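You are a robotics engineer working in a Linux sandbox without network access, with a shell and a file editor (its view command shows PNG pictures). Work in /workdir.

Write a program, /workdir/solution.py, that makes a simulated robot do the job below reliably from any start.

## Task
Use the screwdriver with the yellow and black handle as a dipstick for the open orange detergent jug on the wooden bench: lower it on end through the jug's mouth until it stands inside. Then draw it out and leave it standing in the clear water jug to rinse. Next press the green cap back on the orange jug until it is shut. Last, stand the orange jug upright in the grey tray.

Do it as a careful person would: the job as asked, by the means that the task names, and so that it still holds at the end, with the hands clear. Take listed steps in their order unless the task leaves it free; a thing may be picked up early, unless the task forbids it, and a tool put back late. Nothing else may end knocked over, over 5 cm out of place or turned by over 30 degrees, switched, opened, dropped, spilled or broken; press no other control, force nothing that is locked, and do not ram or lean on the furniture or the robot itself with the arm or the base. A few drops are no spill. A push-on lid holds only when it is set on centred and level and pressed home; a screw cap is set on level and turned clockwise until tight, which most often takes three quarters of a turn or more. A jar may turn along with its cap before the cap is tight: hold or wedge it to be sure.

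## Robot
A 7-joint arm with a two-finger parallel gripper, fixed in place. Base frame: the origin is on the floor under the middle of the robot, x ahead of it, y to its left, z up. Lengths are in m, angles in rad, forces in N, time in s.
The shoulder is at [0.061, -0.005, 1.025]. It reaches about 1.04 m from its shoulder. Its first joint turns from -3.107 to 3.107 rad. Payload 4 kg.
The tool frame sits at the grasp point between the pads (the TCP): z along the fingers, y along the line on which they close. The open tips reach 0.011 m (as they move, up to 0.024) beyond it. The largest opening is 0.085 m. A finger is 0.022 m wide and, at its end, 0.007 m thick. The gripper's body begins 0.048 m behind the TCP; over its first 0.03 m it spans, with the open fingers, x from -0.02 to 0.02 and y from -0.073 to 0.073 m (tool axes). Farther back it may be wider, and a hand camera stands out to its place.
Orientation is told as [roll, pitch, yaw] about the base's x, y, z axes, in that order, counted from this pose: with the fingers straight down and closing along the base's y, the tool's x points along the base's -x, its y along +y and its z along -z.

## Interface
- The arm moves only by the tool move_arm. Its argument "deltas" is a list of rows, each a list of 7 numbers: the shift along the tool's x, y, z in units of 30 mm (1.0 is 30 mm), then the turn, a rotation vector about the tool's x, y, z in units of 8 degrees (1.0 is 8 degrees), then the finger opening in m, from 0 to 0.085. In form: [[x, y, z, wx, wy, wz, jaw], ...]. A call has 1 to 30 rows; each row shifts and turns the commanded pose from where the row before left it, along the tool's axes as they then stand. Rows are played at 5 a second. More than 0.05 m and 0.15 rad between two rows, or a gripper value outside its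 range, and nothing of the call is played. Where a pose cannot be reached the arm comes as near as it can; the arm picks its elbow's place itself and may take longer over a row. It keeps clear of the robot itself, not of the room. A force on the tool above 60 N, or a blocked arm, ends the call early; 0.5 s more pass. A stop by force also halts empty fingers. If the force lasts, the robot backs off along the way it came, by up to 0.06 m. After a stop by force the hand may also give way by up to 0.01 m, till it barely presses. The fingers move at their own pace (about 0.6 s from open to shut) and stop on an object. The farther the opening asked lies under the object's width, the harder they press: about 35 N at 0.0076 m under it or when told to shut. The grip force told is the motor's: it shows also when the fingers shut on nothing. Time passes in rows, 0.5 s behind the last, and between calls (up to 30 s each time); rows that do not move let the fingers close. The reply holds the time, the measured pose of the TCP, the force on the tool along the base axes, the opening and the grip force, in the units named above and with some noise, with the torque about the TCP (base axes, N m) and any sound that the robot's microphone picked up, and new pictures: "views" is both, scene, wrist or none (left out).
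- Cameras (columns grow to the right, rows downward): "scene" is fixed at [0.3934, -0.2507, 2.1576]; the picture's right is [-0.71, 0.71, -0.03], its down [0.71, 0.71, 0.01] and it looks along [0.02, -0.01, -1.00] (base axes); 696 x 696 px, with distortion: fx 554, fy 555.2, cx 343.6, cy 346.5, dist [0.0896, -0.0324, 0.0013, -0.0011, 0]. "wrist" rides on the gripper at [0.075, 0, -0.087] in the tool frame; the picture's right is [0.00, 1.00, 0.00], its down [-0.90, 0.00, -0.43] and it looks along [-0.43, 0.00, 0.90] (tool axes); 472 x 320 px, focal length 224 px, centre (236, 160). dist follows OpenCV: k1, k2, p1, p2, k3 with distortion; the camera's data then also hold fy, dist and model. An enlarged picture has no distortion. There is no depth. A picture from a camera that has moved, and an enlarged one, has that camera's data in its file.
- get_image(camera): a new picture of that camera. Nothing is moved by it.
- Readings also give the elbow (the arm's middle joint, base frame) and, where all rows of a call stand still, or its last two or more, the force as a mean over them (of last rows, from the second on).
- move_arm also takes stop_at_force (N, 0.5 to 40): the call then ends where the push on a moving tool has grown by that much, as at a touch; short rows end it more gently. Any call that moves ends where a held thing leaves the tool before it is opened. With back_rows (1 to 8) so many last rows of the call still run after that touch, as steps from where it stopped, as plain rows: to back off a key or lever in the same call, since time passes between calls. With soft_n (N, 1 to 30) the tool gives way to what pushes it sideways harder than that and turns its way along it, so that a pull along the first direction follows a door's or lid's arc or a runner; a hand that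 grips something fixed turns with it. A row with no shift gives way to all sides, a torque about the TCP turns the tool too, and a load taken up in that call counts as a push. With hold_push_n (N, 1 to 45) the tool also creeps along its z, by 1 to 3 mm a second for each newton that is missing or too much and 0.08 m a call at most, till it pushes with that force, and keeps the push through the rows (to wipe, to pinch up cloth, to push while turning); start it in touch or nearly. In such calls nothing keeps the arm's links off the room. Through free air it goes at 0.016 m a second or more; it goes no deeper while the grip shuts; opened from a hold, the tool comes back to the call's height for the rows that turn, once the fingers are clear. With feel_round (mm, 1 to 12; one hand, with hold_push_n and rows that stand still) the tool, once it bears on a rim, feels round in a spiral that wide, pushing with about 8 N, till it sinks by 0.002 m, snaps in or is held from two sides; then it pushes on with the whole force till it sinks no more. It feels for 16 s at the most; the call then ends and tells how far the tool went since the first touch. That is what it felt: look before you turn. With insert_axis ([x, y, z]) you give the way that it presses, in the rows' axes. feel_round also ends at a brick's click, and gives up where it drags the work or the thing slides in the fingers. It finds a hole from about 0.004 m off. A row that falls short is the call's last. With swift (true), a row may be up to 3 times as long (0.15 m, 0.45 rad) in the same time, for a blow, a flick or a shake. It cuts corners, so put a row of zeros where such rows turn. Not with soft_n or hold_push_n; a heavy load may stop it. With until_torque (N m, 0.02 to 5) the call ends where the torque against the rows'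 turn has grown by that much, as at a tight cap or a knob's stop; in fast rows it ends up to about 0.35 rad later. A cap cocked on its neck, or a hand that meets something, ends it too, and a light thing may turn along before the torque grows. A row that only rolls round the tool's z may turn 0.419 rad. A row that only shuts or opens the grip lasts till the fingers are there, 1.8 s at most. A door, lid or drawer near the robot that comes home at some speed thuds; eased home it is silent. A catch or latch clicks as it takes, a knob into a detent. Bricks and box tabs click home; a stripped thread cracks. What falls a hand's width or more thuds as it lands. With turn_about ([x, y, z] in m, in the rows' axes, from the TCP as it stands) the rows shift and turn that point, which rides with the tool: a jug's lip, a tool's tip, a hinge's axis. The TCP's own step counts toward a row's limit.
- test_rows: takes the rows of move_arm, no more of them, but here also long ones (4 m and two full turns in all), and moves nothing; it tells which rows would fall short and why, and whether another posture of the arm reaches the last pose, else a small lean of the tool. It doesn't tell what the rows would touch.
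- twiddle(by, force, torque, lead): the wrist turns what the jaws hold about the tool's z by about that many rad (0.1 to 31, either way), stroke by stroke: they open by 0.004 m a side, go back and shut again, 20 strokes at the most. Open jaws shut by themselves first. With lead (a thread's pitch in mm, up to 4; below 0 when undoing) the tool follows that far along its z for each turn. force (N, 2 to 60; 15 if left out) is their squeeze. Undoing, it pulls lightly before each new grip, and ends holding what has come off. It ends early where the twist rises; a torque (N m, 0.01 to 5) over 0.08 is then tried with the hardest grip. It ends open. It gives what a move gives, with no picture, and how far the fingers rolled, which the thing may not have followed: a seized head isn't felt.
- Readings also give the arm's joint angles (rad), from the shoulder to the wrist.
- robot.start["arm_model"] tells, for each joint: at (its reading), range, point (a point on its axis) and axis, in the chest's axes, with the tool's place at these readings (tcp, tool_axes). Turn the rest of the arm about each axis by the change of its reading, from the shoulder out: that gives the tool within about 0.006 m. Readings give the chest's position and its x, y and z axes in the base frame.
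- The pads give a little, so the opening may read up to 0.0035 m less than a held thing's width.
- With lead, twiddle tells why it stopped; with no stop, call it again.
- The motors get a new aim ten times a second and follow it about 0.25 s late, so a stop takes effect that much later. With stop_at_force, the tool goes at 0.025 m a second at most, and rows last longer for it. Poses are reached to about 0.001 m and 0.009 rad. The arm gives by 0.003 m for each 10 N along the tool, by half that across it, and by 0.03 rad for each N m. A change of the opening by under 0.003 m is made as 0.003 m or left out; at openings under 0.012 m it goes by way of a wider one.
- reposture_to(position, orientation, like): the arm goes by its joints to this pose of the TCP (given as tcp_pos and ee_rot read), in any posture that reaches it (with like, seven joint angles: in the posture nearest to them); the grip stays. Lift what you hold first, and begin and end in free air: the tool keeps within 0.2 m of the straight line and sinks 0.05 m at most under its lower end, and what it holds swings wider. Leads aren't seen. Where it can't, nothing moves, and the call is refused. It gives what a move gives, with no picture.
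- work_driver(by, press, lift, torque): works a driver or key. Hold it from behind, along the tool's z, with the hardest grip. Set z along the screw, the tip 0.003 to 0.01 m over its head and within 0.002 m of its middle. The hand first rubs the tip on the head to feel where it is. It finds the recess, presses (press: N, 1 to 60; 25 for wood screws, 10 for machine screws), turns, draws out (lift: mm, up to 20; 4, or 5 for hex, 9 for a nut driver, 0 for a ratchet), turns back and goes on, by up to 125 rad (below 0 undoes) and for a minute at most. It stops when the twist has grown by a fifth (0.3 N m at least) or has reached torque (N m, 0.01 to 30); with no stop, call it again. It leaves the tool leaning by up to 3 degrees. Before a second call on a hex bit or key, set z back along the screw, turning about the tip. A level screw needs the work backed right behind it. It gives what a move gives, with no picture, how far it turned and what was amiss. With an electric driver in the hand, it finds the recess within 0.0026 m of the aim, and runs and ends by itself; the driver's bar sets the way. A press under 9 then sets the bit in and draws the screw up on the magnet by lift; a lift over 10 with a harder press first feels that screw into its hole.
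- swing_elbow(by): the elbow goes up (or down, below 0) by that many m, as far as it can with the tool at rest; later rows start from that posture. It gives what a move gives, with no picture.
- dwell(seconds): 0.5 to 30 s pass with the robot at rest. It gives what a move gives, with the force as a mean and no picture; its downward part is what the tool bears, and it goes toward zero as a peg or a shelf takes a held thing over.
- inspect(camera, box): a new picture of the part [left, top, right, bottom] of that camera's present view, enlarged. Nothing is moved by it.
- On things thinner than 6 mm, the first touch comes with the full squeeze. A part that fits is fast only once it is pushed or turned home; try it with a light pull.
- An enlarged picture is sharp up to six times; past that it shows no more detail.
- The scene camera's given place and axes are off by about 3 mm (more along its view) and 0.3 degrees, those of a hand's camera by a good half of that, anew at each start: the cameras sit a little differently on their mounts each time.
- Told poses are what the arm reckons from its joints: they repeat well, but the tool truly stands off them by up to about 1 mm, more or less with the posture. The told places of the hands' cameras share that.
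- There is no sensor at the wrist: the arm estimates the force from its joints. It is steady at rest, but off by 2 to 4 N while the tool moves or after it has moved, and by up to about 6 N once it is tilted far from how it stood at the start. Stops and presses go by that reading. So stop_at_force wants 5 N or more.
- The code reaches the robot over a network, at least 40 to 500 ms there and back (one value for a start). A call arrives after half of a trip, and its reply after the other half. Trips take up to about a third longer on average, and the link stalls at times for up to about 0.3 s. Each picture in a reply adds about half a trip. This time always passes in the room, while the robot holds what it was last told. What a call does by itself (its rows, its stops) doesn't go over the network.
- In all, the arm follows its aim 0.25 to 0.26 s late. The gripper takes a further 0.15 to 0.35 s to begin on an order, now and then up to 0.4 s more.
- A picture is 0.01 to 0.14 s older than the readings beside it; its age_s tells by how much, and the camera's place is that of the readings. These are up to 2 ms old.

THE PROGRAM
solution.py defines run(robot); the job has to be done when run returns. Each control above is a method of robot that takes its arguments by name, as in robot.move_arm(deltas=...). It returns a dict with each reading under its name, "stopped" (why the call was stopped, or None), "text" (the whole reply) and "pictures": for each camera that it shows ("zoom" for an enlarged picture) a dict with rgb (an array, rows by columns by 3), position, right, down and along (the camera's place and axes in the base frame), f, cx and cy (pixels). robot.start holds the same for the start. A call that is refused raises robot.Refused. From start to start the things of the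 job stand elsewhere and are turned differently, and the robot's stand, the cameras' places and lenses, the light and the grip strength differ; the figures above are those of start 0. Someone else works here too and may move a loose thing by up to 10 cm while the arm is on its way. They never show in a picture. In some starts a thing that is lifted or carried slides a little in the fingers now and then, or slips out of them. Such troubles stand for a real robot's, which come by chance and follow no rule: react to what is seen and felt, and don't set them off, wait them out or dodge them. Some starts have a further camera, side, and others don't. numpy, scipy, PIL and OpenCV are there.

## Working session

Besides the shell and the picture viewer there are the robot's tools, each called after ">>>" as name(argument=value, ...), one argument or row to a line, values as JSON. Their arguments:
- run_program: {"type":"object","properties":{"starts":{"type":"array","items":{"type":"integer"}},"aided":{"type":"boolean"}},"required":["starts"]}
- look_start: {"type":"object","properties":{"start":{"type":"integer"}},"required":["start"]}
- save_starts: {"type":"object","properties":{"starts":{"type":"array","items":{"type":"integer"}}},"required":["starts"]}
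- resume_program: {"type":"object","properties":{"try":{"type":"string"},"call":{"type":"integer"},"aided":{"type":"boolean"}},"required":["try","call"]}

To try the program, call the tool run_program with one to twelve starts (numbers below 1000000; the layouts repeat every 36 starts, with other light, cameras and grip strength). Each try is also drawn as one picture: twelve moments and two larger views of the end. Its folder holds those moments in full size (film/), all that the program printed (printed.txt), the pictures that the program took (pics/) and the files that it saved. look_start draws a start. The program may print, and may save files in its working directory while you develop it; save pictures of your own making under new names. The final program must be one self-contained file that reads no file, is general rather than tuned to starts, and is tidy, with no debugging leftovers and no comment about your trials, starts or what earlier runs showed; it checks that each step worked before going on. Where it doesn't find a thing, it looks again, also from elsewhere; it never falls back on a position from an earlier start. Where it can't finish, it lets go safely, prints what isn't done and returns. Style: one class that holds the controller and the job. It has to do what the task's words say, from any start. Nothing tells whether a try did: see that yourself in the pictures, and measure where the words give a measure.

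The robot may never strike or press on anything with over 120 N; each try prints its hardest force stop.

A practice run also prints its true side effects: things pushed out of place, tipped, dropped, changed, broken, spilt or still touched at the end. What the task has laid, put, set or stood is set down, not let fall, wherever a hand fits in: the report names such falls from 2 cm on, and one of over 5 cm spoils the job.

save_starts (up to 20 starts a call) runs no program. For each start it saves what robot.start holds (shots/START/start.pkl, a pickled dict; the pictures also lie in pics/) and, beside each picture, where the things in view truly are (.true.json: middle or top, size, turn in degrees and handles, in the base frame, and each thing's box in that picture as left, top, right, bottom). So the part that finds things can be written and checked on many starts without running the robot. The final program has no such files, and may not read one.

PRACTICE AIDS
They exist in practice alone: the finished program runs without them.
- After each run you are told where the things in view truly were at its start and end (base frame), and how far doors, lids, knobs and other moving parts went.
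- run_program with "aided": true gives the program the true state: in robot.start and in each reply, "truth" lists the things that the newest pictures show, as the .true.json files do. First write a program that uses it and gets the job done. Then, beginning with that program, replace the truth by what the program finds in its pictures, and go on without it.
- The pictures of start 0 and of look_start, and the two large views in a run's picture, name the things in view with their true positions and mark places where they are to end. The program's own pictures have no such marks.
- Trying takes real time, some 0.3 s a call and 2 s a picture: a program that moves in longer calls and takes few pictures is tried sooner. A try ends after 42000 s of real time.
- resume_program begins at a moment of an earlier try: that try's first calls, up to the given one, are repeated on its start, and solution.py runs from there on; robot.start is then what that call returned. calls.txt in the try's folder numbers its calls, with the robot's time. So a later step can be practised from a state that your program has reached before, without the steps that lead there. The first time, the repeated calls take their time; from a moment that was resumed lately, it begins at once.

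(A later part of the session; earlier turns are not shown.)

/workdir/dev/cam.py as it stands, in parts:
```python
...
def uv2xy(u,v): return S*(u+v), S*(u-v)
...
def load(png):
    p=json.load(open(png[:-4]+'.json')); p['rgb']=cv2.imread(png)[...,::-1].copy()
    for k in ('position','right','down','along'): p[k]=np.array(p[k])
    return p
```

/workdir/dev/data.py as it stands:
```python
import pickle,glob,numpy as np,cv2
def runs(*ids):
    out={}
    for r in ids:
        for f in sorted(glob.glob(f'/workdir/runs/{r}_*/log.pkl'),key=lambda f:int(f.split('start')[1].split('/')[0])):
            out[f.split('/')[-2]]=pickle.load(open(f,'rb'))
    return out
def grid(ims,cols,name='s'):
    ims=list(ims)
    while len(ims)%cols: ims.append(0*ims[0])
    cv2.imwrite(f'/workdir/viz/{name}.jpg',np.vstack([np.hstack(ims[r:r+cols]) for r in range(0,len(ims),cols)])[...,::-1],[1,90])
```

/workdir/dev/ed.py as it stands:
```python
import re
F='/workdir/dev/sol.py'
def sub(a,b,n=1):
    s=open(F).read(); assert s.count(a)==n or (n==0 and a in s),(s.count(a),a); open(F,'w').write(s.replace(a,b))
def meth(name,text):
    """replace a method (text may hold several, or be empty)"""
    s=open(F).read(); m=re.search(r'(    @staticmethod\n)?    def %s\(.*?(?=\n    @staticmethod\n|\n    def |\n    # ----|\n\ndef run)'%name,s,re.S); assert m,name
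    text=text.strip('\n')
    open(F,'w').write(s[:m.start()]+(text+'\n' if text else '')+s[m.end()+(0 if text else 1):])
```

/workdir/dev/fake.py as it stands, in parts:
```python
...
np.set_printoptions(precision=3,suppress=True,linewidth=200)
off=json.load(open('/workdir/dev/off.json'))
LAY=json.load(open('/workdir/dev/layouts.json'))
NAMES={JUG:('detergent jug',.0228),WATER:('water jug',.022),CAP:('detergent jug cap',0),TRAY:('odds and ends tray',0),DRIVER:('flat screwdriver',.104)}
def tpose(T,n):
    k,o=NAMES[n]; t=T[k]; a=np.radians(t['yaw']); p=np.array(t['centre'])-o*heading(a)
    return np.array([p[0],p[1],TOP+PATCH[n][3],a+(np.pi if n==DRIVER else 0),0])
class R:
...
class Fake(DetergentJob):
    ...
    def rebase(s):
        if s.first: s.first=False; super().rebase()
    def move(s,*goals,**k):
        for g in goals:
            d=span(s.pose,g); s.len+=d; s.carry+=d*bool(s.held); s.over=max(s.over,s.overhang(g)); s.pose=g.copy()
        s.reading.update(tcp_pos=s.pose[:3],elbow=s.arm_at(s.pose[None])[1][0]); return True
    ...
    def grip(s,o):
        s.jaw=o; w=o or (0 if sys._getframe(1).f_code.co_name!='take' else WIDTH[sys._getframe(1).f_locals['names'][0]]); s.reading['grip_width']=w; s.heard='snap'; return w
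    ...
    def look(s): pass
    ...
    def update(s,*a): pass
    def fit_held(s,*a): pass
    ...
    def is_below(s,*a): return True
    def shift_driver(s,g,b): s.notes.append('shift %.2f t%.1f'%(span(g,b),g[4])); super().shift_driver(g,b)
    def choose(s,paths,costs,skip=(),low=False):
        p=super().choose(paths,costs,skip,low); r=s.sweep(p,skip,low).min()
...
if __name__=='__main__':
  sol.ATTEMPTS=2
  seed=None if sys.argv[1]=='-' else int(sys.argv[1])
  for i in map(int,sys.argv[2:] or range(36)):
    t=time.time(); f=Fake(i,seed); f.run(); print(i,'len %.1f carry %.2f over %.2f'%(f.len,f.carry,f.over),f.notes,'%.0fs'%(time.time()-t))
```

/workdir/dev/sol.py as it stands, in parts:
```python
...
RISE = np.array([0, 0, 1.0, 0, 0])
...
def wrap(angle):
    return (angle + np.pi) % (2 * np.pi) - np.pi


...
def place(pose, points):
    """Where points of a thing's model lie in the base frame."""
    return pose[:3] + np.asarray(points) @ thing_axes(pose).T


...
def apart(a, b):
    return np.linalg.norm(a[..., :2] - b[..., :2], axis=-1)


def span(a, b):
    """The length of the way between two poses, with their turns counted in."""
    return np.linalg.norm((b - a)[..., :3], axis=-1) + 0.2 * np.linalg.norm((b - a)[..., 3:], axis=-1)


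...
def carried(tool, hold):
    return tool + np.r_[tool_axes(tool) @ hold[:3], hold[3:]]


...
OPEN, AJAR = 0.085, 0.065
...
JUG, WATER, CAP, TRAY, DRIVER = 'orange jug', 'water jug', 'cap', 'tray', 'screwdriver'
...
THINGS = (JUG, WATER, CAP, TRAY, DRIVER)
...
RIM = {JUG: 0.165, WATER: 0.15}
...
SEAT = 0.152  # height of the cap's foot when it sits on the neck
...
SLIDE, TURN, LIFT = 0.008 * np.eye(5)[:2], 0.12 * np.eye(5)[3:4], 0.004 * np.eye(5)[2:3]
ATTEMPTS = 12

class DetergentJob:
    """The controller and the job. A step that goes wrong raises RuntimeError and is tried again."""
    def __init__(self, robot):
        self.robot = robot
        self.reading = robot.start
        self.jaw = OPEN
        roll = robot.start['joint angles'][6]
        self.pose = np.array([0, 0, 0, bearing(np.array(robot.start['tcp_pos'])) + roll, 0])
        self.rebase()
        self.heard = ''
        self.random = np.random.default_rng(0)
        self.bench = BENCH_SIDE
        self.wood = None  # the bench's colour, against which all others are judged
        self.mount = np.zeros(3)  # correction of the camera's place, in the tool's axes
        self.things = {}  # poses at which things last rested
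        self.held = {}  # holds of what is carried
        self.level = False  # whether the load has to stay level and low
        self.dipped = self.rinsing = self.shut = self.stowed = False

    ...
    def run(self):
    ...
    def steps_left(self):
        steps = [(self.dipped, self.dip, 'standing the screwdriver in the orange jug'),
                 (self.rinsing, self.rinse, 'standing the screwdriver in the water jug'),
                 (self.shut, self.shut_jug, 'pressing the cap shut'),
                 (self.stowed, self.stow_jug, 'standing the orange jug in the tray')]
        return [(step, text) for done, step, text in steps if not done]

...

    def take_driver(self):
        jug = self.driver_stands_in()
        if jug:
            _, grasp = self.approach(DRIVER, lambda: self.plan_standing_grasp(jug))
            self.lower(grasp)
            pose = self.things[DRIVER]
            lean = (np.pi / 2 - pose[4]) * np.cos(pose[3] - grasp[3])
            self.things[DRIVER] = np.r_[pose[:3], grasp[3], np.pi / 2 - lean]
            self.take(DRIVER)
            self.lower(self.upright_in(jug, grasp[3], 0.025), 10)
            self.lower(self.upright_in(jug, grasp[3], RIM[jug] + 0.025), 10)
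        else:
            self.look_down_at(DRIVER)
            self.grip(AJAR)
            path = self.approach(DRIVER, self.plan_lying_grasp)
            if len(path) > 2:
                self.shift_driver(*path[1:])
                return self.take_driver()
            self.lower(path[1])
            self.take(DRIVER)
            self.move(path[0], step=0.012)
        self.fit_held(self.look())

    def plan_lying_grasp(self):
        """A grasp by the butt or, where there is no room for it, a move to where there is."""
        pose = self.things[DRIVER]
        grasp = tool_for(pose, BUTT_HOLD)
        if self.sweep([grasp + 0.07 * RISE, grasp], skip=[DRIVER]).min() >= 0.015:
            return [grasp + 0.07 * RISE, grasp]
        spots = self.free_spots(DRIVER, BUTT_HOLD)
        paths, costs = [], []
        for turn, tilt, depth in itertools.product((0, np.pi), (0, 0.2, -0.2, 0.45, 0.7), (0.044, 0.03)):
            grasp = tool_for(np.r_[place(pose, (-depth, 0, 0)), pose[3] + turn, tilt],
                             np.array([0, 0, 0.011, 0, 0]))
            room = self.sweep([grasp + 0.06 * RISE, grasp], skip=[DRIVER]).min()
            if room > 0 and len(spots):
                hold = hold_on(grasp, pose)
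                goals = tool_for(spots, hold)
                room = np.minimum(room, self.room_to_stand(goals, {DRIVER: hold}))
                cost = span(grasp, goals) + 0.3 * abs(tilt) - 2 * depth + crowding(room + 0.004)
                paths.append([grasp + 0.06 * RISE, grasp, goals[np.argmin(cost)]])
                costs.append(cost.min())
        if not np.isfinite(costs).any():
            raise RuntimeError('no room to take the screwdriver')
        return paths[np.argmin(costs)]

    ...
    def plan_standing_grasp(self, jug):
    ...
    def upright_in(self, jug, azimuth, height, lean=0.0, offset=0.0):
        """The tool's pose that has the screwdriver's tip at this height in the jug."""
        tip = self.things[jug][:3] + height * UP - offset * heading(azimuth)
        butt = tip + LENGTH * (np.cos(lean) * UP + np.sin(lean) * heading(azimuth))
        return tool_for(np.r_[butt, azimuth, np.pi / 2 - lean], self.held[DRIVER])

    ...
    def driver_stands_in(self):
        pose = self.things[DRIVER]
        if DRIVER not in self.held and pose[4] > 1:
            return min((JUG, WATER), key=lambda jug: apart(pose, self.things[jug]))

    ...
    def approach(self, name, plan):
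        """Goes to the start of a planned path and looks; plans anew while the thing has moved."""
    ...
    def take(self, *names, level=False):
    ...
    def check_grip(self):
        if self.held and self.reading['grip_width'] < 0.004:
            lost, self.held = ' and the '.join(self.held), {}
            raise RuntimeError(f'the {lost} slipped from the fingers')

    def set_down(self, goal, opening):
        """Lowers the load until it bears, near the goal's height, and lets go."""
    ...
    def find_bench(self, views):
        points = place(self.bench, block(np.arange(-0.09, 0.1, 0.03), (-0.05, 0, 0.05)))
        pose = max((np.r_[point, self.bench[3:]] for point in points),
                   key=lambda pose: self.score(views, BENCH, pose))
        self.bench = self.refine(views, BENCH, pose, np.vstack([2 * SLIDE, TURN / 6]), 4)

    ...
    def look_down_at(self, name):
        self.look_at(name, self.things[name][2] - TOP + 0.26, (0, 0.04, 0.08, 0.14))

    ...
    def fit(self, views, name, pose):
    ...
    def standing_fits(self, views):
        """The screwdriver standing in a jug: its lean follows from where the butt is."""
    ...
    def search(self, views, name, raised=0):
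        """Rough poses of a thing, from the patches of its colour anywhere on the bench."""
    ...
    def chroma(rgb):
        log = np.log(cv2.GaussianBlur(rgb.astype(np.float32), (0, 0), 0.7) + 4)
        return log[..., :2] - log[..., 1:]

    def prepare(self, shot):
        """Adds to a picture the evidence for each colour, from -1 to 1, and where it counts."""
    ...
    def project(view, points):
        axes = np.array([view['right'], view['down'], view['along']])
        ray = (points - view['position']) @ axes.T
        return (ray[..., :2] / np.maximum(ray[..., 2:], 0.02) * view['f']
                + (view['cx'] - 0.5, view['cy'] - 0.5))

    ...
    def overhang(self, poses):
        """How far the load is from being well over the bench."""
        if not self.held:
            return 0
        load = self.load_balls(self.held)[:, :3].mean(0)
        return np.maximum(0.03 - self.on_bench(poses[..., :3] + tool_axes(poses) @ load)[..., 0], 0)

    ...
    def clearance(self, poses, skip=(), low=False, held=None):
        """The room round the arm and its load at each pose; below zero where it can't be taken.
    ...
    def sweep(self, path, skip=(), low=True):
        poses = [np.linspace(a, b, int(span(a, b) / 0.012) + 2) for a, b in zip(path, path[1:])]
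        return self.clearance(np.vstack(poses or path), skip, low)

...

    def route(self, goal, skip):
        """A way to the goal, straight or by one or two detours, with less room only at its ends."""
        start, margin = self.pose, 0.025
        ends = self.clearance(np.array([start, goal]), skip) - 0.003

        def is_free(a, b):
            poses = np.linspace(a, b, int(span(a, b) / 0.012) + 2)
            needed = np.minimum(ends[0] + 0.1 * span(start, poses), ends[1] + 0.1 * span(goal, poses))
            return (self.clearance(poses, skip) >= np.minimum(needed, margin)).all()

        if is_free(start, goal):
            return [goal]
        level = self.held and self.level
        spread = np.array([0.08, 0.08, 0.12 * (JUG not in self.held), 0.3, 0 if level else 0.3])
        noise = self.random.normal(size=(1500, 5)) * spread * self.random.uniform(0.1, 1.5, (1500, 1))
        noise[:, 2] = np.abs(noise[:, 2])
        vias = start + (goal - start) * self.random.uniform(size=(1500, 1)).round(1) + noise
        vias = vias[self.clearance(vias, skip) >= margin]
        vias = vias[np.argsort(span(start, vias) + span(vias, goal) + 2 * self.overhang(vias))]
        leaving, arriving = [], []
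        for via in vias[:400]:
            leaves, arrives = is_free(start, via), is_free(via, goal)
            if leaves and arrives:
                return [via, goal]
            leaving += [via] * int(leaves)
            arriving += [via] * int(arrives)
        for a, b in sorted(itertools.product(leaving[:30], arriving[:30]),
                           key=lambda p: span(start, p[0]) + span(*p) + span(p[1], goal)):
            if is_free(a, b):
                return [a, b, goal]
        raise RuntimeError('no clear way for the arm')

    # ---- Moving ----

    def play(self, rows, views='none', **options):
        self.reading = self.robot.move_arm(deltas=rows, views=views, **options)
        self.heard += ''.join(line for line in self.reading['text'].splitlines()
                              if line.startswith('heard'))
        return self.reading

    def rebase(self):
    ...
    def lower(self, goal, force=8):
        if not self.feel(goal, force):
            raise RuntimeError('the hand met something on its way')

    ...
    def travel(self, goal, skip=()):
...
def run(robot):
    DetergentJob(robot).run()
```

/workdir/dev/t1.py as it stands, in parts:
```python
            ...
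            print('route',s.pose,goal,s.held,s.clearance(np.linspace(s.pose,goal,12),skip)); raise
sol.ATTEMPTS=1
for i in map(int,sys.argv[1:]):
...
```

```bash
cd /workdir/dev; python - <<'EOF'
from ed import *
import json,cam,numpy as np
L=json.load(open('layouts.json')); off=json.load(open('off.json')); u,v=np.array([.26,.09])+off['29']+[0,.457]; L['29']['detergent jug cap']['centre']=[*cam.uv2xy(u,v),.9]; json.dump(L,open('layouts.json','w'))
meth('take_driver','''
    def take_driver(self):
        jug = self.driver_stands_in()
        if jug:
            self.draw_driver_from(jug)
        else:
            self.pick_up_driver()
        self.fit_held(self.look())

    def pick_up_driver(self):
        """Takes the lying screwdriver by its butt, having first moved it if there is no room."""
        for _ in range(3):
            self.look_down_at(DRIVER)
            self.grip(AJAR)
            above, grasp, *spot = self.approach(DRIVER, self.plan_lying_grasp)
            self.lower(grasp)
            self.take(DRIVER, level=bool(spot))
            if not spot:
                return self.move(above, step=0.012)
            self.move(grasp + 0.03 * RISE, step=0.01)
            self.travel(spot[0] + 0.03 * RISE)
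            self.set_down(spot[0], AJAR)
            self.move(self.pose + 0.06 * RISE)
        raise RuntimeError('no room to take the screwdriver by its butt')

    def draw_driver_from(self, jug):
        _, grasp = self.approach(DRIVER, lambda: self.plan_standing_grasp(jug))
        self.lower(grasp)
        pose = self.things[DRIVER]
        lean = (np.pi / 2 - pose[4]) * np.cos(pose[3] - grasp[3])
        self.things[DRIVER] = np.r_[pose[:3], grasp[3], np.pi / 2 - lean]
        self.take(DRIVER)
        self.lower(self.upright_in(jug, grasp[3], 0.025), 10)
        self.lower(self.upright_in(jug, grasp[3], RIM[jug] + 0.025), 10)
''')
meth('shift_driver','')
sub("""        if self.sweep([grasp + 0.07 * RISE, grasp], skip=[DRIVER]).min() >= 0.015:
            return [grasp + 0.07 * RISE, grasp]
""","""        if self.sweep([grasp + 0.06 * RISE, grasp], skip=[DRIVER]).min() >= 0.015:
            return [grasp + 0.06 * RISE, grasp]
""")
sub("""        vias = vias[self.clearance(vias, skip) >= margin]
        vias = vias[np.argsort(span(start, vias) + span(vias, goal) + 2 * self.overhang(vias))]
        leaving, arriving = [], []
        for via in vias[:400]:
""","""        vias = vias[self.clearance(vias, skip) >= margin]
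        vias = vias[np.argsort(span(start, vias) + span(vias, goal) + 2 * self.overhang(vias))]
        lifts = [end + height * RISE for end in (start, goal) for height in (0.05, 0.1, 0.16, 0.24)]
        leaving, arriving = [], []
        for via in [*vias[:60], *lifts, *vias[60::3]]:
""")
sub("itertools.product(leaving[:30], arriving[:30])","itertools.product(leaving[:40], arriving[:40])")
s=open('fake.py').read()
s=s.replace("    def shift_driver(s,g,b): s.notes.append('shift %.2f t%.1f'%(span(g,b),g[4])); super().shift_driver(g,b)\n","""    def plan_lying_grasp(s):
        p=super().plan_lying_grasp()
        if len(p)>2: s.notes.append('shift %.2f t%.1f'%(span(p[1],p[2]),p[1][4]))
        return p
    def route(s,g,skip):
        r=super().route(g,skip)
        if len(r)>2: s.notes.append('2via')
        return r
""")
open('fake.py','w').write(s)
EOF
timeout 280 python -u fake.py - | cut -c1-170 & timeout 280 python -u fake.py 1 > /tmp/f1.txt; wait; cut -c1-170 /tmp/f1.txt
```

```text
0 len 10.3 carry 3.88 over 0.01 ['shift 0.10 t0.0'] 2s
1 len 10.0 carry 3.94 over 0.00 [] 1s
2 len 10.0 carry 3.77 over 0.00 [] 2s
3 len 10.8 carry 4.31 over 0.01 [] 1s
4 len 11.2 carry 4.28 over 0.02 ['shift 0.19 t-0.2'] 3s
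5 len 11.8 carry 4.56 over 0.00 ['shift 0.19 t0.0'] 3s
Trouble: no clear way for the arm
6 len 12.0 carry 5.56 over 0.09 ['shift 0.32 t0.0', '2via'] 8s
7 len 10.7 carry 4.05 over 0.00 ['shift 0.16 t0.0'] 2s
8 len 10.3 carry 3.74 over 0.00 ['shift 0.07 t0.0'] 2s
9 len 11.1 carry 4.69 over 0.00 [] 2s
10 len 11.5 carry 4.49 over 0.00 ['shift 0.17 t0.0'] 2s
11 len 11.7 carry 4.17 over 0.01 ['shift 0.13 t0.5'] 2s
12 len 11.0 carry 4.45 over 0.02 ['shift 0.26 t0.0'] 3s
13 len 10.8 carry 4.24 over 0.01 ['shift 0.21 t0.0'] 2s
14 len 10.2 carry 4.17 over 0.00 ['shift 0.22 t0.2', 'plan_cap_grasp 15'] 2s
15 len 10.1 carry 4.06 over 0.02 [] 2s
16 len 11.8 carry 4.56 over 0.01 ['shift 0.16 t0.7'] 2s
17 len 9.8 carry 3.89 over 0.03 [] 1s
18 len 10.3 carry 4.04 over 0.00 [] 1s
19 len 11.5 carry 4.27 over 0.01 ['shift 0.25 t0.0'] 2s
20 len 11.7 carry 4.49 over 0.02 ['shift 0.25 t0.5', '2via'] 5s
21 len 10.4 carry 3.95 over 0.01 ['shift 0.04 t0.0'] 2s
22 len 9.8 carry 3.81 over 0.03 [] 1s
23 len 10.7 carry 4.03 over 0.01 ['shift 0.14 t0.0'] 2s
24 len 10.5 carry 3.98 over 0.01 ['shift 0.22 t-0.2'] 2s
25 len 11.5 carry 3.93 over 0.00 ['shift 0.06 t0.0'] 3s
26 len 10.5 carry 3.79 over 0.00 ['shift 0.13 t0.0'] 2s
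27 len 11.0 carry 4.00 over 0.00 ['shift 0.25 t-0.2'] 2s
28 len 9.7 carry 3.92 over 0.00 [] 1s
29 len 10.3 carry 4.02 over 0.00 [] 1s
30 len 11.5 carry 4.62 over 0.00 ['shift 0.20 t0.0'] 2s
31 len 11.5 carry 4.05 over 0.02 ['shift 0.06 t0.0'] 2s
32 len 9.5 carry 3.68 over 0.00 [] 2s
33 len 11.0 carry 4.51 over 0.01 ['shift 0.23 t0.0'] 2s
34 len 12.4 carry 4.81 over 0.14 ['shift 0.33 t0.0'] 3s
35 len 10.4 carry 3.91 over 0.01 [] 1s
0 len 10.2 carry 3.87 over 0.01 ['mv screwdriver', 'shift 0.09 t0.0'] 2s
1 len 9.8 carry 3.82 over 0.00 ['mv orange jug'] 1s
2 len 11.4 carry 3.91 over 0.01 ['mv orange jug', 'shift 0.04 t0.2'] 2s
3 len 10.6 carry 4.28 over 0.01 ['mv water jug'] 1s
4 len 11.2 carry 4.40 over 0.00 ['mv screwdriver', 'shift 0.23 t0.0'] 2s
5 len 11.7 carry 4.54 over 0.00 ['mv tray', 'shift 0.19 t0.0'] 3s
Trouble: no clear way for the arm
6 len 11.9 carry 5.50 over 0.09 ['mv screwdriver', 'shift 0.25 t0.0', '2via'] 8s
7 len 10.9 carry 4.18 over 0.00 ['mv cap', 'shift 0.16 t0.0'] 2s
Trouble: no clear way for the arm
Trouble: no clear way for the arm
Not done: standing the screwdriver in the orange jug
Not done: standing the screwdriver in the water jug
Not done: pressing the cap shut
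Not done: standing the orange jug in the tray
8 len 4.3 carry 0.21 over 0.00 ['mv orange jug', 'shift 0.35 t0.2', 'shift 0.31 t0.0'] 7s
9 len 11.2 carry 4.92 over 0.00 ['mv cap'] 2s
10 len 11.8 carry 4.61 over 0.00 ['mv cap', 'shift 0.17 t0.0'] 2s
11 len 11.9 carry 4.26 over 0.01 ['mv cap', 'shift 0.13 t0.5'] 2s
12 len 11.0 carry 4.45 over 0.02 ['mv cap', 'shift 0.26 t0.0', 'plan_cap_grasp 19'] 3s
Trouble: no clear way for the arm
Trouble: no clear way for the arm
Not done: standing the screwdriver in the orange jug
Not done: standing the screwdriver in the water jug
Not done: pressing the cap shut
Not done: standing the orange jug in the tray
13 len 3.7 carry 0.49 over 0.00 ['mv water jug', 'shift 0.31 t0.0'] 6s
14 len 10.6 carry 4.27 over 0.01 ['mv orange jug', 'shift 0.22 t0.2'] 2s
15 len 10.0 carry 3.99 over 0.02 ['mv screwdriver'] 2s
16 len 11.7 carry 4.45 over 0.00 ['mv water jug', 'shift 0.16 t0.7'] 2s
17 len 9.9 carry 3.76 over 0.01 ['mv orange jug'] 2s
18 len 11.5 carry 4.27 over 0.00 ['mv water jug', 'shift 0.16 t0.2'] 2s
19 len 11.2 carry 4.04 over 0.01 ['mv cap', 'shift 0.20 t0.0'] 2s
20 len 11.6 carry 4.49 over 0.00 ['mv water jug', 'shift 0.25 t0.5', '2via'] 6s
21 len 9.8 carry 3.83 over 0.01 ['mv screwdriver'] 1s
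22 len 9.8 carry 3.80 over 0.03 ['mv screwdriver'] 1s
23 len 10.8 carry 4.00 over 0.01 ['mv cap', 'shift 0.14 t0.0'] 2s
24 len 10.4 carry 4.11 over 0.01 ['mv screwdriver', 'shift 0.30 t0.7'] 2s
Trouble: no clear way for the arm
25 len 12.6 carry 3.97 over 0.00 ['mv screwdriver', 'shift 0.17 t0.0'] 5s
26 len 11.3 carry 4.58 over 0.00 ['mv water jug', 'shift 0.15 t0.0'] 3s
27 len 10.9 carry 3.89 over 0.00 ['mv cap', 'shift 0.25 t-0.2'] 2s
28 len 11.2 carry 4.09 over 0.02 ['mv orange jug', 'shift 0.04 t0.0'] 2s
29 len 10.2 carry 3.95 over 0.00 ['mv tray'] 2s
30 len 11.6 carry 4.67 over 0.00 ['mv tray', 'shift 0.20 t0.0'] 2s
31 len 10.1 carry 3.99 over 0.02 ['mv screwdriver'] 2s
32 len 9.5 carry 3.68 over 0.00 ['mv orange jug'] 2s
33 len 10.8 carry 4.45 over 0.01 ['mv cap', 'shift 0.23 t0.0'] 2s
34 len 12.6 carry 5.02 over 0.14 ['mv tray', 'shift 0.33 t0.0'] 3s
35 len 10.5 carry 3.97 over 0.01 ['mv orange jug'] 2s
```

```bash
cd /workdir/dev; python - <<'EOF'
from ed import *
meth('route','''
    def route(self, goal, skip):
        """A way to the goal: straight, or where ways that grow from both its ends meet."""
        start = self.pose
        ends = self.clearance(np.array([start, goal]), skip) - 0.004

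        def is_free(a, b):  # less than the margin will do near an end that has less
            poses = np.linspace(a, b, int(span(a, b) / 0.012) + 2)
            needed = np.minimum(ends[0] + 0.05 * span(start, poses), ends[1] + 0.05 * span(goal, poses))
            return (self.clearance(poses, skip) >= np.minimum(needed, MARGIN)).all()

        if is_free(start, goal):
            return [goal]
        trees = [[start]], [[goal]]
        for via in self.detours(goal, skip):
            joined = []
            for tree in trees:
                nearest = sorted(tree[1:], key=lambda way: span(way[-1], via))[:2]
                way = next((way for way in tree[:1] + nearest if is_free(way[-1], via)), None)
                if way:
                    tree.append(way + [via])
                    joined.append(way)
            if len(joined) == 2:
                way, short = joined[0] + [via] + joined[1][::-1], [0]
                while short[-1] < len(way) - 1:
                    short.append(next(i for i in range(len(way) - 1, 0, -1) if i == short[-1] + 1
                                      or is_free(way[short[-1]], way[i])))
                return [way[i] for i in short[1:]]
        raise RuntimeError('no clear way for the arm')

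    def detours(self, goal, skip):
        """Free poses to pass through, roughly the nearest first."""
        start, count = self.pose, 1500
        spread = [0.08, 0.08, 0.12 * (JUG not in self.held), 0.3, 0.3 * (not self.level)]
        noise = self.random.normal(size=(count, 5)) * spread * self.random.uniform(0.1, 1.5, (count, 1))
        noise[:, 2] = np.abs(noise[:, 2])
        vias = start + (goal - start) * self.random.uniform(size=(count, 1)).round(1) + noise
        vias = vias[self.clearance(vias, skip) >= MARGIN]
        vias = vias[np.argsort(span(start, vias) + span(vias, goal) + 3 * self.overhang(vias))]
        lifts = [end + height * RISE for height in (0.05, 0.1, 0.16, 0.24) for end in (start, goal)]
        return [*vias[:40], *lifts, *vias[40::2]]
''')
sub("ATTEMPTS = 12","MARGIN = 0.022  # kept round the arm on its way\nATTEMPTS = 12")
sub("        self.held = {}\n        self.grip(opening)","        self.held, self.level = {}, False\n        self.grip(opening)")
sub("lost, self.held = ' and the '.join(self.held), {}\n","lost = ' and the '.join(self.held)\n            self.held, self.level = {}, False\n")
s=open('fake.py').read()
s=s.replace("s.notes.append('2via')","s.notes.append('%dvia'%(len(r)-1))").replace("""    t=time.time(); f=Fake(i,seed); f.run(); print(""","""    t=time.time(); f=Fake(i,seed); f.run()
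    if f.over>.05 or f.len>12.3 or any('via' in n or 'plan' in n or 'look' in n for n in f.notes) or f.steps_left(): print(""").replace("sol.ATTEMPTS=2","sol.ATTEMPTS=1").replace("sol.ATTEMPTS=1","sol.ATTEMPTS=1; Fake.give_up=lambda s:None")
open('fake.py','w').write(s)
EOF
(timeout 500 python -u fake.py - ; timeout 200 python -u fake.py 2) | cut -c1-170 & (timeout 250 python -u fake.py 1; timeout 250 python -u fake.py 3) > /tmp/f1.txt; wait; echo; cut -c1-170 /tmp/f1.txt
```

```text
4 len 10.3 carry 4.21 over 0.00 ['shift 0.19 t-0.2', '2via', '2via'] 2s
5 len 10.9 carry 4.48 over 0.00 ['shift 0.19 t0.0', '2via', '2via'] 2s
6 len 10.9 carry 4.53 over 0.02 ['shift 0.32 t0.0', '4via'] 5s
7 len 9.8 carry 4.04 over 0.00 ['shift 0.16 t0.0', '2via', '2via', '2via'] 1s
8 len 9.3 carry 3.70 over 0.00 ['shift 0.07 t0.0', '2via'] 1s
9 len 10.0 carry 4.64 over 0.00 ['2via'] 2s
10 len 10.4 carry 4.42 over 0.00 ['shift 0.17 t0.0', '2via'] 2s
12 len 10.3 carry 4.46 over 0.01 ['shift 0.26 t0.0', '2via', '2via', '2via'] 2s
13 len 9.7 carry 4.19 over 0.01 ['shift 0.21 t0.0', '2via'] 1s
14 len 9.4 carry 4.12 over 0.00 ['shift 0.22 t0.2', '2via', 'plan_cap_grasp 15', '2via'] 2s
15 len 9.3 carry 4.13 over 0.02 ['2via', '2via'] 2s
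16 len 10.8 carry 4.44 over 0.01 ['shift 0.16 t0.7', '2via', '2via'] 2s
17 len 8.8 carry 3.84 over 0.03 ['2via'] 1s
19 len 10.3 carry 4.13 over 0.01 ['shift 0.25 t0.0', '2via'] 2s
20 len 10.8 carry 4.46 over 0.01 ['shift 0.25 t0.5', '3via', '2via', '2via'] 2s
25 len 10.4 carry 3.85 over 0.00 ['shift 0.06 t0.0', '3via', '2via', '2via'] 3s
26 len 9.6 carry 3.73 over 0.00 ['shift 0.13 t0.0', '2via'] 2s
29 len 9.2 carry 3.97 over 0.00 ['2via'] 1s
34 len 11.3 carry 4.63 over 0.01 ['shift 0.33 t0.0', '2via', '2via'] 2s
2 len 10.2 carry 4.16 over 0.00 ['mv orange jug', 'shift 0.10 t0.0', '2via', '2via'] 2s
4 len 10.8 carry 4.46 over 0.00 ['mv cap', 'shift 0.19 t-0.2', '2via'] 2s
5 len 10.9 carry 4.63 over 0.00 ['mv cap', 'shift 0.19 t0.0', '2via'] 2s
6 len 10.6 carry 4.39 over 0.02 ['mv screwdriver', 'shift 0.32 t0.0', '2via', '4via'] 5s
8 len 9.4 carry 3.75 over 0.00 ['mv screwdriver', 'shift 0.12 t0.5', '2via'] 2s
9 len 9.8 carry 4.57 over 0.01 ['mv water jug', '2via'] 2s
12 len 10.4 carry 4.57 over 0.01 ['mv tray', 'shift 0.26 t0.0', '2via', '2via', '2via'] 2s
14 len 9.6 carry 4.40 over 0.00 ['mv orange jug', 'shift 0.22 t0.2', '2via'] 2s
15 len 9.3 carry 4.11 over 0.02 ['mv screwdriver', '2via', '2via'] 2s
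16 len 10.8 carry 4.28 over 0.01 ['mv screwdriver', 'shift 0.08 t0.7', '2via', '2via'] 2s
24 len 9.9 carry 4.09 over 0.01 ['mv cap', 'shift 0.22 t-0.2', '2via'] 2s
25 len 10.1 carry 3.86 over 0.00 ['mv tray', 'shift 0.06 t0.0', '3via', '2via', '2via', 'plan_cap_grasp 20'] 3s
26 len 9.0 carry 3.69 over 0.00 ['mv orange jug', 'shift 0.09 t0.0', '2via'] 2s
29 len 9.4 carry 4.04 over 0.00 ['mv screwdriver', '2via'] 1s
30 len 10.5 carry 4.50 over 0.00 ['mv tray', 'shift 0.20 t0.0', '2via'] 2s
31 len 10.7 carry 4.03 over 0.02 ['mv water jug', 'shift 0.07 t0.0', '2via'] 2s
33 len 10.4 carry 4.73 over 0.01 ['mv orange jug', 'shift 0.45 t0.0', '3via'] 4s
34 len 10.1 carry 3.77 over 0.01 ['mv water jug', 'shift 0.19 t0.0', '2via'] 1s

4 len 10.3 carry 4.25 over 0.00 ['mv screwdriver', 'shift 0.23 t0.0', '2via'] 2s
5 len 10.8 carry 4.46 over 0.00 ['mv tray', 'shift 0.19 t0.0', '2via', '2via'] 2s
6 len 10.8 carry 4.45 over 0.02 ['mv screwdriver', 'shift 0.25 t0.0', '2via', '4via'] 5s
7 len 10.0 carry 4.16 over 0.00 ['mv cap', 'shift 0.16 t0.0', '2via'] 1s
8 len 10.5 carry 4.50 over 0.01 ['mv orange jug', 'shift 0.35 t0.2', '3via', '2via'] 3s
9 len 10.2 carry 4.77 over 0.00 ['mv cap', '2via'] 2s
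10 len 10.5 carry 4.54 over 0.00 ['mv cap', 'shift 0.17 t0.0', '2via'] 2s
12 len 10.2 carry 4.39 over 0.01 ['mv cap', 'shift 0.26 t0.0', '2via', '2via', 'plan_cap_grasp 19', '2via'] 2s
13 len 10.4 carry 4.63 over 0.01 ['mv water jug', 'shift 0.31 t0.0', '2via', '2via'] 5s
15 len 9.0 carry 3.85 over 0.02 ['mv screwdriver', '2via'] 1s
16 len 10.7 carry 4.37 over 0.00 ['mv water jug', 'shift 0.16 t0.7', '2via', '2via'] 2s
17 len 8.8 carry 3.71 over 0.01 ['mv orange jug', '2via'] 2s
20 len 10.7 carry 4.39 over 0.00 ['mv water jug', 'shift 0.25 t0.5', '3via', '2via'] 2s
25 len 10.4 carry 3.97 over 0.00 ['mv screwdriver', 'shift 0.17 t0.0', '2via', '3via'] 2s
26 len 10.3 carry 4.45 over 0.00 ['mv water jug', 'shift 0.15 t0.0', '2via'] 2s
34 len 11.4 carry 4.84 over 0.01 ['mv tray', 'shift 0.33 t0.0', '2via'] 2s
35 len 9.4 carry 3.85 over 0.01 ['mv orange jug', '2via'] 2s
4 len 10.4 carry 4.27 over 0.00 ['mv cap', 'shift 0.19 t-0.2', '2via'] 3s
5 len 10.8 carry 4.58 over 0.00 ['mv cap', 'shift 0.19 t0.0', '2via'] 2s
6 len 10.3 carry 4.35 over 0.03 ['mv water jug', 'shift 0.43 t0.5', '2via', '3via'] 5s
8 len 9.3 carry 3.68 over 0.01 ['mv water jug', 'shift 0.07 t0.0', '2via'] 2s
10 len 10.4 carry 4.49 over 0.00 ['mv cap', 'shift 0.17 t0.0', '2via'] 2s
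12 len 9.9 carry 4.39 over 0.01 ['mv cap', 'shift 0.26 t0.0', '2via', '5via'] 2s
13 len 10.5 carry 4.65 over 0.01 ['mv screwdriver', 'shift 0.22 t0.0', '2via', '3via'] 5s
14 len 10.1 carry 4.44 over 0.00 ['mv screwdriver', 'shift 0.23 t0.0', '2via', '2via', 'plan_cap_grasp 15'] 2s
17 len 9.0 carry 3.91 over 0.03 ['mv screwdriver', '2via'] 1s
Trouble: no room to take the screwdriver
19 len 1.6 carry 0.00 over 0.00 ['mv screwdriver'] 1s
20 len 11.2 carry 4.68 over 0.01 ['mv cap', 'shift 0.25 t0.5', '2via', '2via', '2via', '2via'] 2s
25 len 10.4 carry 4.09 over 0.00 ['mv cap', 'shift 0.06 t0.0', '3via', '2via', '2via'] 3s
26 len 9.9 carry 3.83 over 0.00 ['mv water jug', 'shift 0.13 t0.0', '2via'] 2s
29 len 9.4 carry 4.04 over 0.00 ['mv water jug', '2via'] 1s
30 len 10.6 carry 4.32 over 0.00 ['mv cap', 'shift 0.20 t0.0', '2via'] 2s
31 len 10.2 carry 3.81 over 0.01 ['mv orange jug', 'shift 0.10 t0.0', '2via'] 2s
34 len 11.3 carry 4.78 over 0.01 ['mv tray', 'shift 0.33 t0.0', '2via'] 2s
```

```bash
cd /workdir/dev; cat > t2.py <<'EOF'
from fake import *
from data import runs
np.set_printoptions(precision=1)
def job(L):
    r=R(); r.start=L[0]['reading']; J=DetergentJob(r); J.wood=np.median(J.chroma(L[1]['pic']['rgb'])[60:170,100:380],(0,1)); return J
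def view(J,e):
    J.reading=e['reading']; J.rebase()
    return J.prepare(dict(e['pic'],opening=e['reading']['grip_width'],held={n:carried(J.pose,h) for n,h in J.held.items()}))
def err(n,p,t):
    d=p-t; return np.r_[d[:2]*1000,0 if n==CAP else np.degrees(wrap(2*d[3])/2 if n==TRAY else wrap(d[3]))].round().astype(int)
def fits(J,V,n):
    f=[J.fit(V,n,p) for p in J.search(V,n)+(J.search(V,CAP,SEAT) if n==CAP else [])]
    if n==DRIVER: f+=J.standing_fits(V)
    return sorted(f,key=lambda f:-f[0])
if __name__=='__main__':
  for k,L in runs('008','009').items():
    t0=time.time(); J=job(L); V=[view(J,e) for e in L[:3]]; J.find_bench(V); T={}
    for e in L[::-1]: T.update(e['T'])
    T.update(L[3]['T']); print(k,end=' ')
    for n in THINGS:
        f=fits(J,V,n); t=tpose(T,n); rest=[q for q,p in f if apart(p,t)>.03]; J.things[n]=f[0][1]
        print('|',n[:3],'%.2f'%f[0][0],err(n,f[0][1],t),'%.2f'%rest[0] if rest else '',end=' ')
    print('%.0fs'%(time.time()-t0))
EOF
timeout 500 python t2.py
```

```text
008_start1 | ora 0.83 [ 1  3 -3]  | wat 0.74 [-6 -8 -7] -0.00 | cap 0.88 [ 1 -1  0] -0.54 | tra 0.91 [ 2 -2  1] 0.35 | scr 0.71 [2 0 0] 0.53 3s
008_start2 | ora 0.70 [-2 -4 -1]  | wat 0.54 [ 1 -5 -1] 0.01 | cap 0.90 [ 0 -2  0] -0.17 | tra 0.91 [ 1 -2  0] 0.61 | scr 0.78 [-2 -2  0] 0.60 3s
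008_start3 | ora 0.55 [ 4  1 -3]  | wat 0.61 [-2 -3  0] 0.16 | cap 0.94 [0 2 0] -0.00 | tra 0.96 [2 2 0] 0.60 | scr 0.77 [ 0 -1 -1] 0.58 3s
008_start4 | ora 0.77 [-4  3 -2]  | wat 0.81 [-1  1  1] 0.32 | cap 0.90 [-3  2  0] -0.06 | tra 0.93 [-4  3 -1] 0.41 | scr 0.78 [-2  2 -1] 0.67 3s
008_start5 | ora 0.52 [ 2 -3 -2]  | wat 0.68 [-5 -9  6] 0.15 | cap 0.90 [ 0 -3  0] -0.44 | tra 0.83 [ 1 -2  0] 0.60 | scr 0.76 [0 0 0] 0.58 3s
008_start6 | ora 0.72 [0 0 1] -0.60 | wat 0.69 [ 2 -1  1] -0.00 | cap 0.80 [0 0 0] -0.43 | tra 0.92 [ 0 -1  1] 0.69 | scr 0.50 [1 3 1] 0.49 3s
009_start7 | ora 0.79 [3 3 0]  | wat 0.73 [-1 -9 -7] 0.12 | cap 0.89 [4 2 0] -0.50 | tra 0.94 [5 2 1] 0.62 | scr 0.73 [2 4 0] 0.54 3s
009_start8 | ora 0.76 [ 0 -1 -2]  | wat 0.57 [ 1 -5 -3] 0.13 | cap 0.92 [2 0 0] -0.62 | tra 0.87 [ 2 -2  0] 0.52 | scr 0.75 [ 1  1 -1] 0.61 3s
009_start9 | ora 0.67 [-1  1 -1]  | wat 0.68 [-2 -1  1] 0.32 | cap 0.68 [-1  0  0] -0.19 | tra 0.74 [-2 -1  0] 0.21 | scr 0.58 [-2  1  0] 0.25 3s
009_start10 | ora 0.59 [-2 -2  0]  | wat 0.69 [ 4  8 13] 0.39 | cap 0.92 [-3 -3  0] -0.00 | tra 0.96 [-2 -4  0] 0.55 | scr 0.80 [-4 -2 -1] 0.62 3s
009_start11 | ora 0.72 [ 1  8 -1]  | wat 0.81 [-3  3  0] -0.00 | cap 0.87 [0 4 0] -0.50 | tra 0.94 [0 6 0] 0.35 | scr 0.69 [2 7 0] 0.54 3s
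009_start12 | ora 0.66 [ 1 -4  0]  | wat 0.70 [ 2 -2  2] 0.00 | cap 0.91 [ 2 -3  0]  | tra 0.83 [ 1 -2 -1] 0.63 | scr 0.78 [1 0 0] 0.59 3s
009_start13 | ora 0.70 [ 1 -2 -1]  | wat 0.51 [-1 -5  1] 0.00 | cap 0.90 [ 3 -3  0]  | tra 0.94 [ 4 -3 -1] 0.59 | scr 0.72 [-2 -3 -2] 0.52 3s
009_start14 | ora 0.83 [ 2 -1 -1]  | wat 0.45 [ 4  0 -2] 0.26 | cap 0.95 [ 4 -2  0] -0.63 | tra 0.85 [ 4  1 -1] 0.37 | scr 0.68 [ 1 -3  0] 0.56 3s
```

```bash
cd /workdir/dev; cat > t3.py <<'EOF'
from t2 import *
from data import grid
def overlay(J,v,items):
    im=v['rgb'].copy()
    for n,p,col in items:
        for c,pts in PARTS[n]: cv2.polylines(im,[(cv2.convexHull(J.project(v,place(p,pts)).astype(np.float32))*16).astype(np.int32)],True,col,1,cv2.LINE_AA,4)
    return im
def emap(v,*cs): return np.clip(128+127*np.dstack([v['evidence'][...,CODE[c]] for c in cs]),0,255).astype(np.uint8)
if __name__=='__main__':
  ims=[]
  for k,L in runs('008','009').items():
    if k.split('start')[1] not in('4','6','10','12'): continue
    J=job(L); V=[view(J,e) for e in L[:3]]; J.find_bench(V); items=[]
    for n in THINGS:
        f=fits(J,V,n); J.things[n]=f[0][1]
        if n in(TRAY,DRIVER,WATER): g=[x for x in f[1:] if apart(x[1],f[0][1])>.03][:2]; print(k,n,[(round(q,2),round(p[4],1)) for q,p in f]); items+=[(n,p,(255,0,0)) for q,p in g if q>.3]
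    ims+=[overlay(J,v,items) for v in V]+[emap(V[1],'yellow','black','grey')]
  grid(ims,4)
EOF
timeout 500 python t3.py
```

```text
008_start4 water jug [(np.float64(0.81), np.float64(0.0)), (np.float64(0.32), np.float64(0.0)), (np.float64(-0.0), np.float64(0.0)), (np.float64(-0.0), np.float64(0.0)), (np.float64(-0.04), np.float64(0.0)), (np.float64(-0.05), np.float64(0.0))]
008_start4 tray [(np.float64(0.93), np.float64(0.0)), (np.float64(0.41), np.float64(0.0)), (np.float64(-0.17), np.float64(0.0)), (np.float64(-0.21), np.float64(0.0)), (np.float64(-0.49), np.float64(0.0)), (np.float64(-1.0), np.float64(0.0))]
008_start4 screwdriver [(np.float64(0.78), np.float64(0.0)), (np.float64(0.67), np.float64(0.0)), (np.float64(-0.14), np.float64(0.0)), (np.float64(-0.57), np.float64(0.0)), (np.float64(-0.69), np.float64(1.2))]
008_start6 water jug [(np.float64(0.69), np.float64(0.0)), (np.float64(-0.0), np.float64(0.0)), (np.float64(-0.0), np.float64(0.0)), (np.float64(-0.01), np.float64(0.0)), (np.float64(-0.02), np.float64(0.0)), (np.float64(-0.04), np.float64(0.0))]
008_start6 tray [(np.float64(0.92), np.float64(0.0)), (np.float64(0.69), np.float64(0.0)), (np.float64(-0.14), np.float64(0.0)), (np.float64(-0.52), np.float64(0.0)), (np.float64(-0.55), np.float64(0.0))]
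008_start6 screwdriver [(np.float64(0.5), np.float64(0.0)), (np.float64(0.49), np.float64(0.0)), (np.float64(-0.58), np.float64(0.0)), (np.float64(-0.6), np.float64(1.2)), (np.float64(-0.72), np.float64(1.1))]
009_start10 water jug [(np.float64(0.69), np.float64(0.0)), (np.float64(0.39), np.float64(0.0)), (np.float64(0.01), np.float64(0.0)), (np.float64(0.0), np.float64(0.0)), (np.float64(-0.0), np.float64(0.0)), (np.float64(-0.07), np.float64(0.0))]
009_start10 tray [(np.float64(0.96), np.float64(0.0)), (np.float64(0.55), np.float64(0.0)), (np.float64(-0.11), np.float64(0.0)), (np.float64(-0.36), np.float64(0.0)), (np.float64(-0.53), np.float64(0.0)), (np.float64(-1.0), np.float64(0.0))]
009_start10 screwdriver [(np.float64(0.8), np.float64(0.0)), (np.float64(0.62), np.float64(0.0)), (np.float64(-0.24), np.float64(0.0)), (np.float64(-0.52), np.float64(0.0)), (np.float64(-0.54), np.float64(1.1)), (np.float64(-0.7), np.float64(1.1))]
009_start12 water jug [(np.float64(0.7), np.float64(0.0)), (np.float64(0.0), np.float64(0.0)), (np.float64(-0.0), np.float64(0.0)), (np.float64(-0.01), np.float64(0.0)), (np.float64(-0.01), np.float64(0.0)), (np.float64(-0.06), np.float64(0.0))]
009_start12 tray [(np.float64(0.83), np.float64(0.0)), (np.float64(0.63), np.float64(0.0)), (np.float64(-0.35), np.float64(0.0)), (np.float64(-0.42), np.float64(0.0)), (np.float64(-0.58), np.float64(0.0))]
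009_start12 screwdriver [(np.float64(0.78), np.float64(0.0)), (np.float64(0.59), np.float64(0.0)), (np.float64(-0.39), np.float64(0.0)), (np.float64(-0.52), np.float64(1.3))]
```

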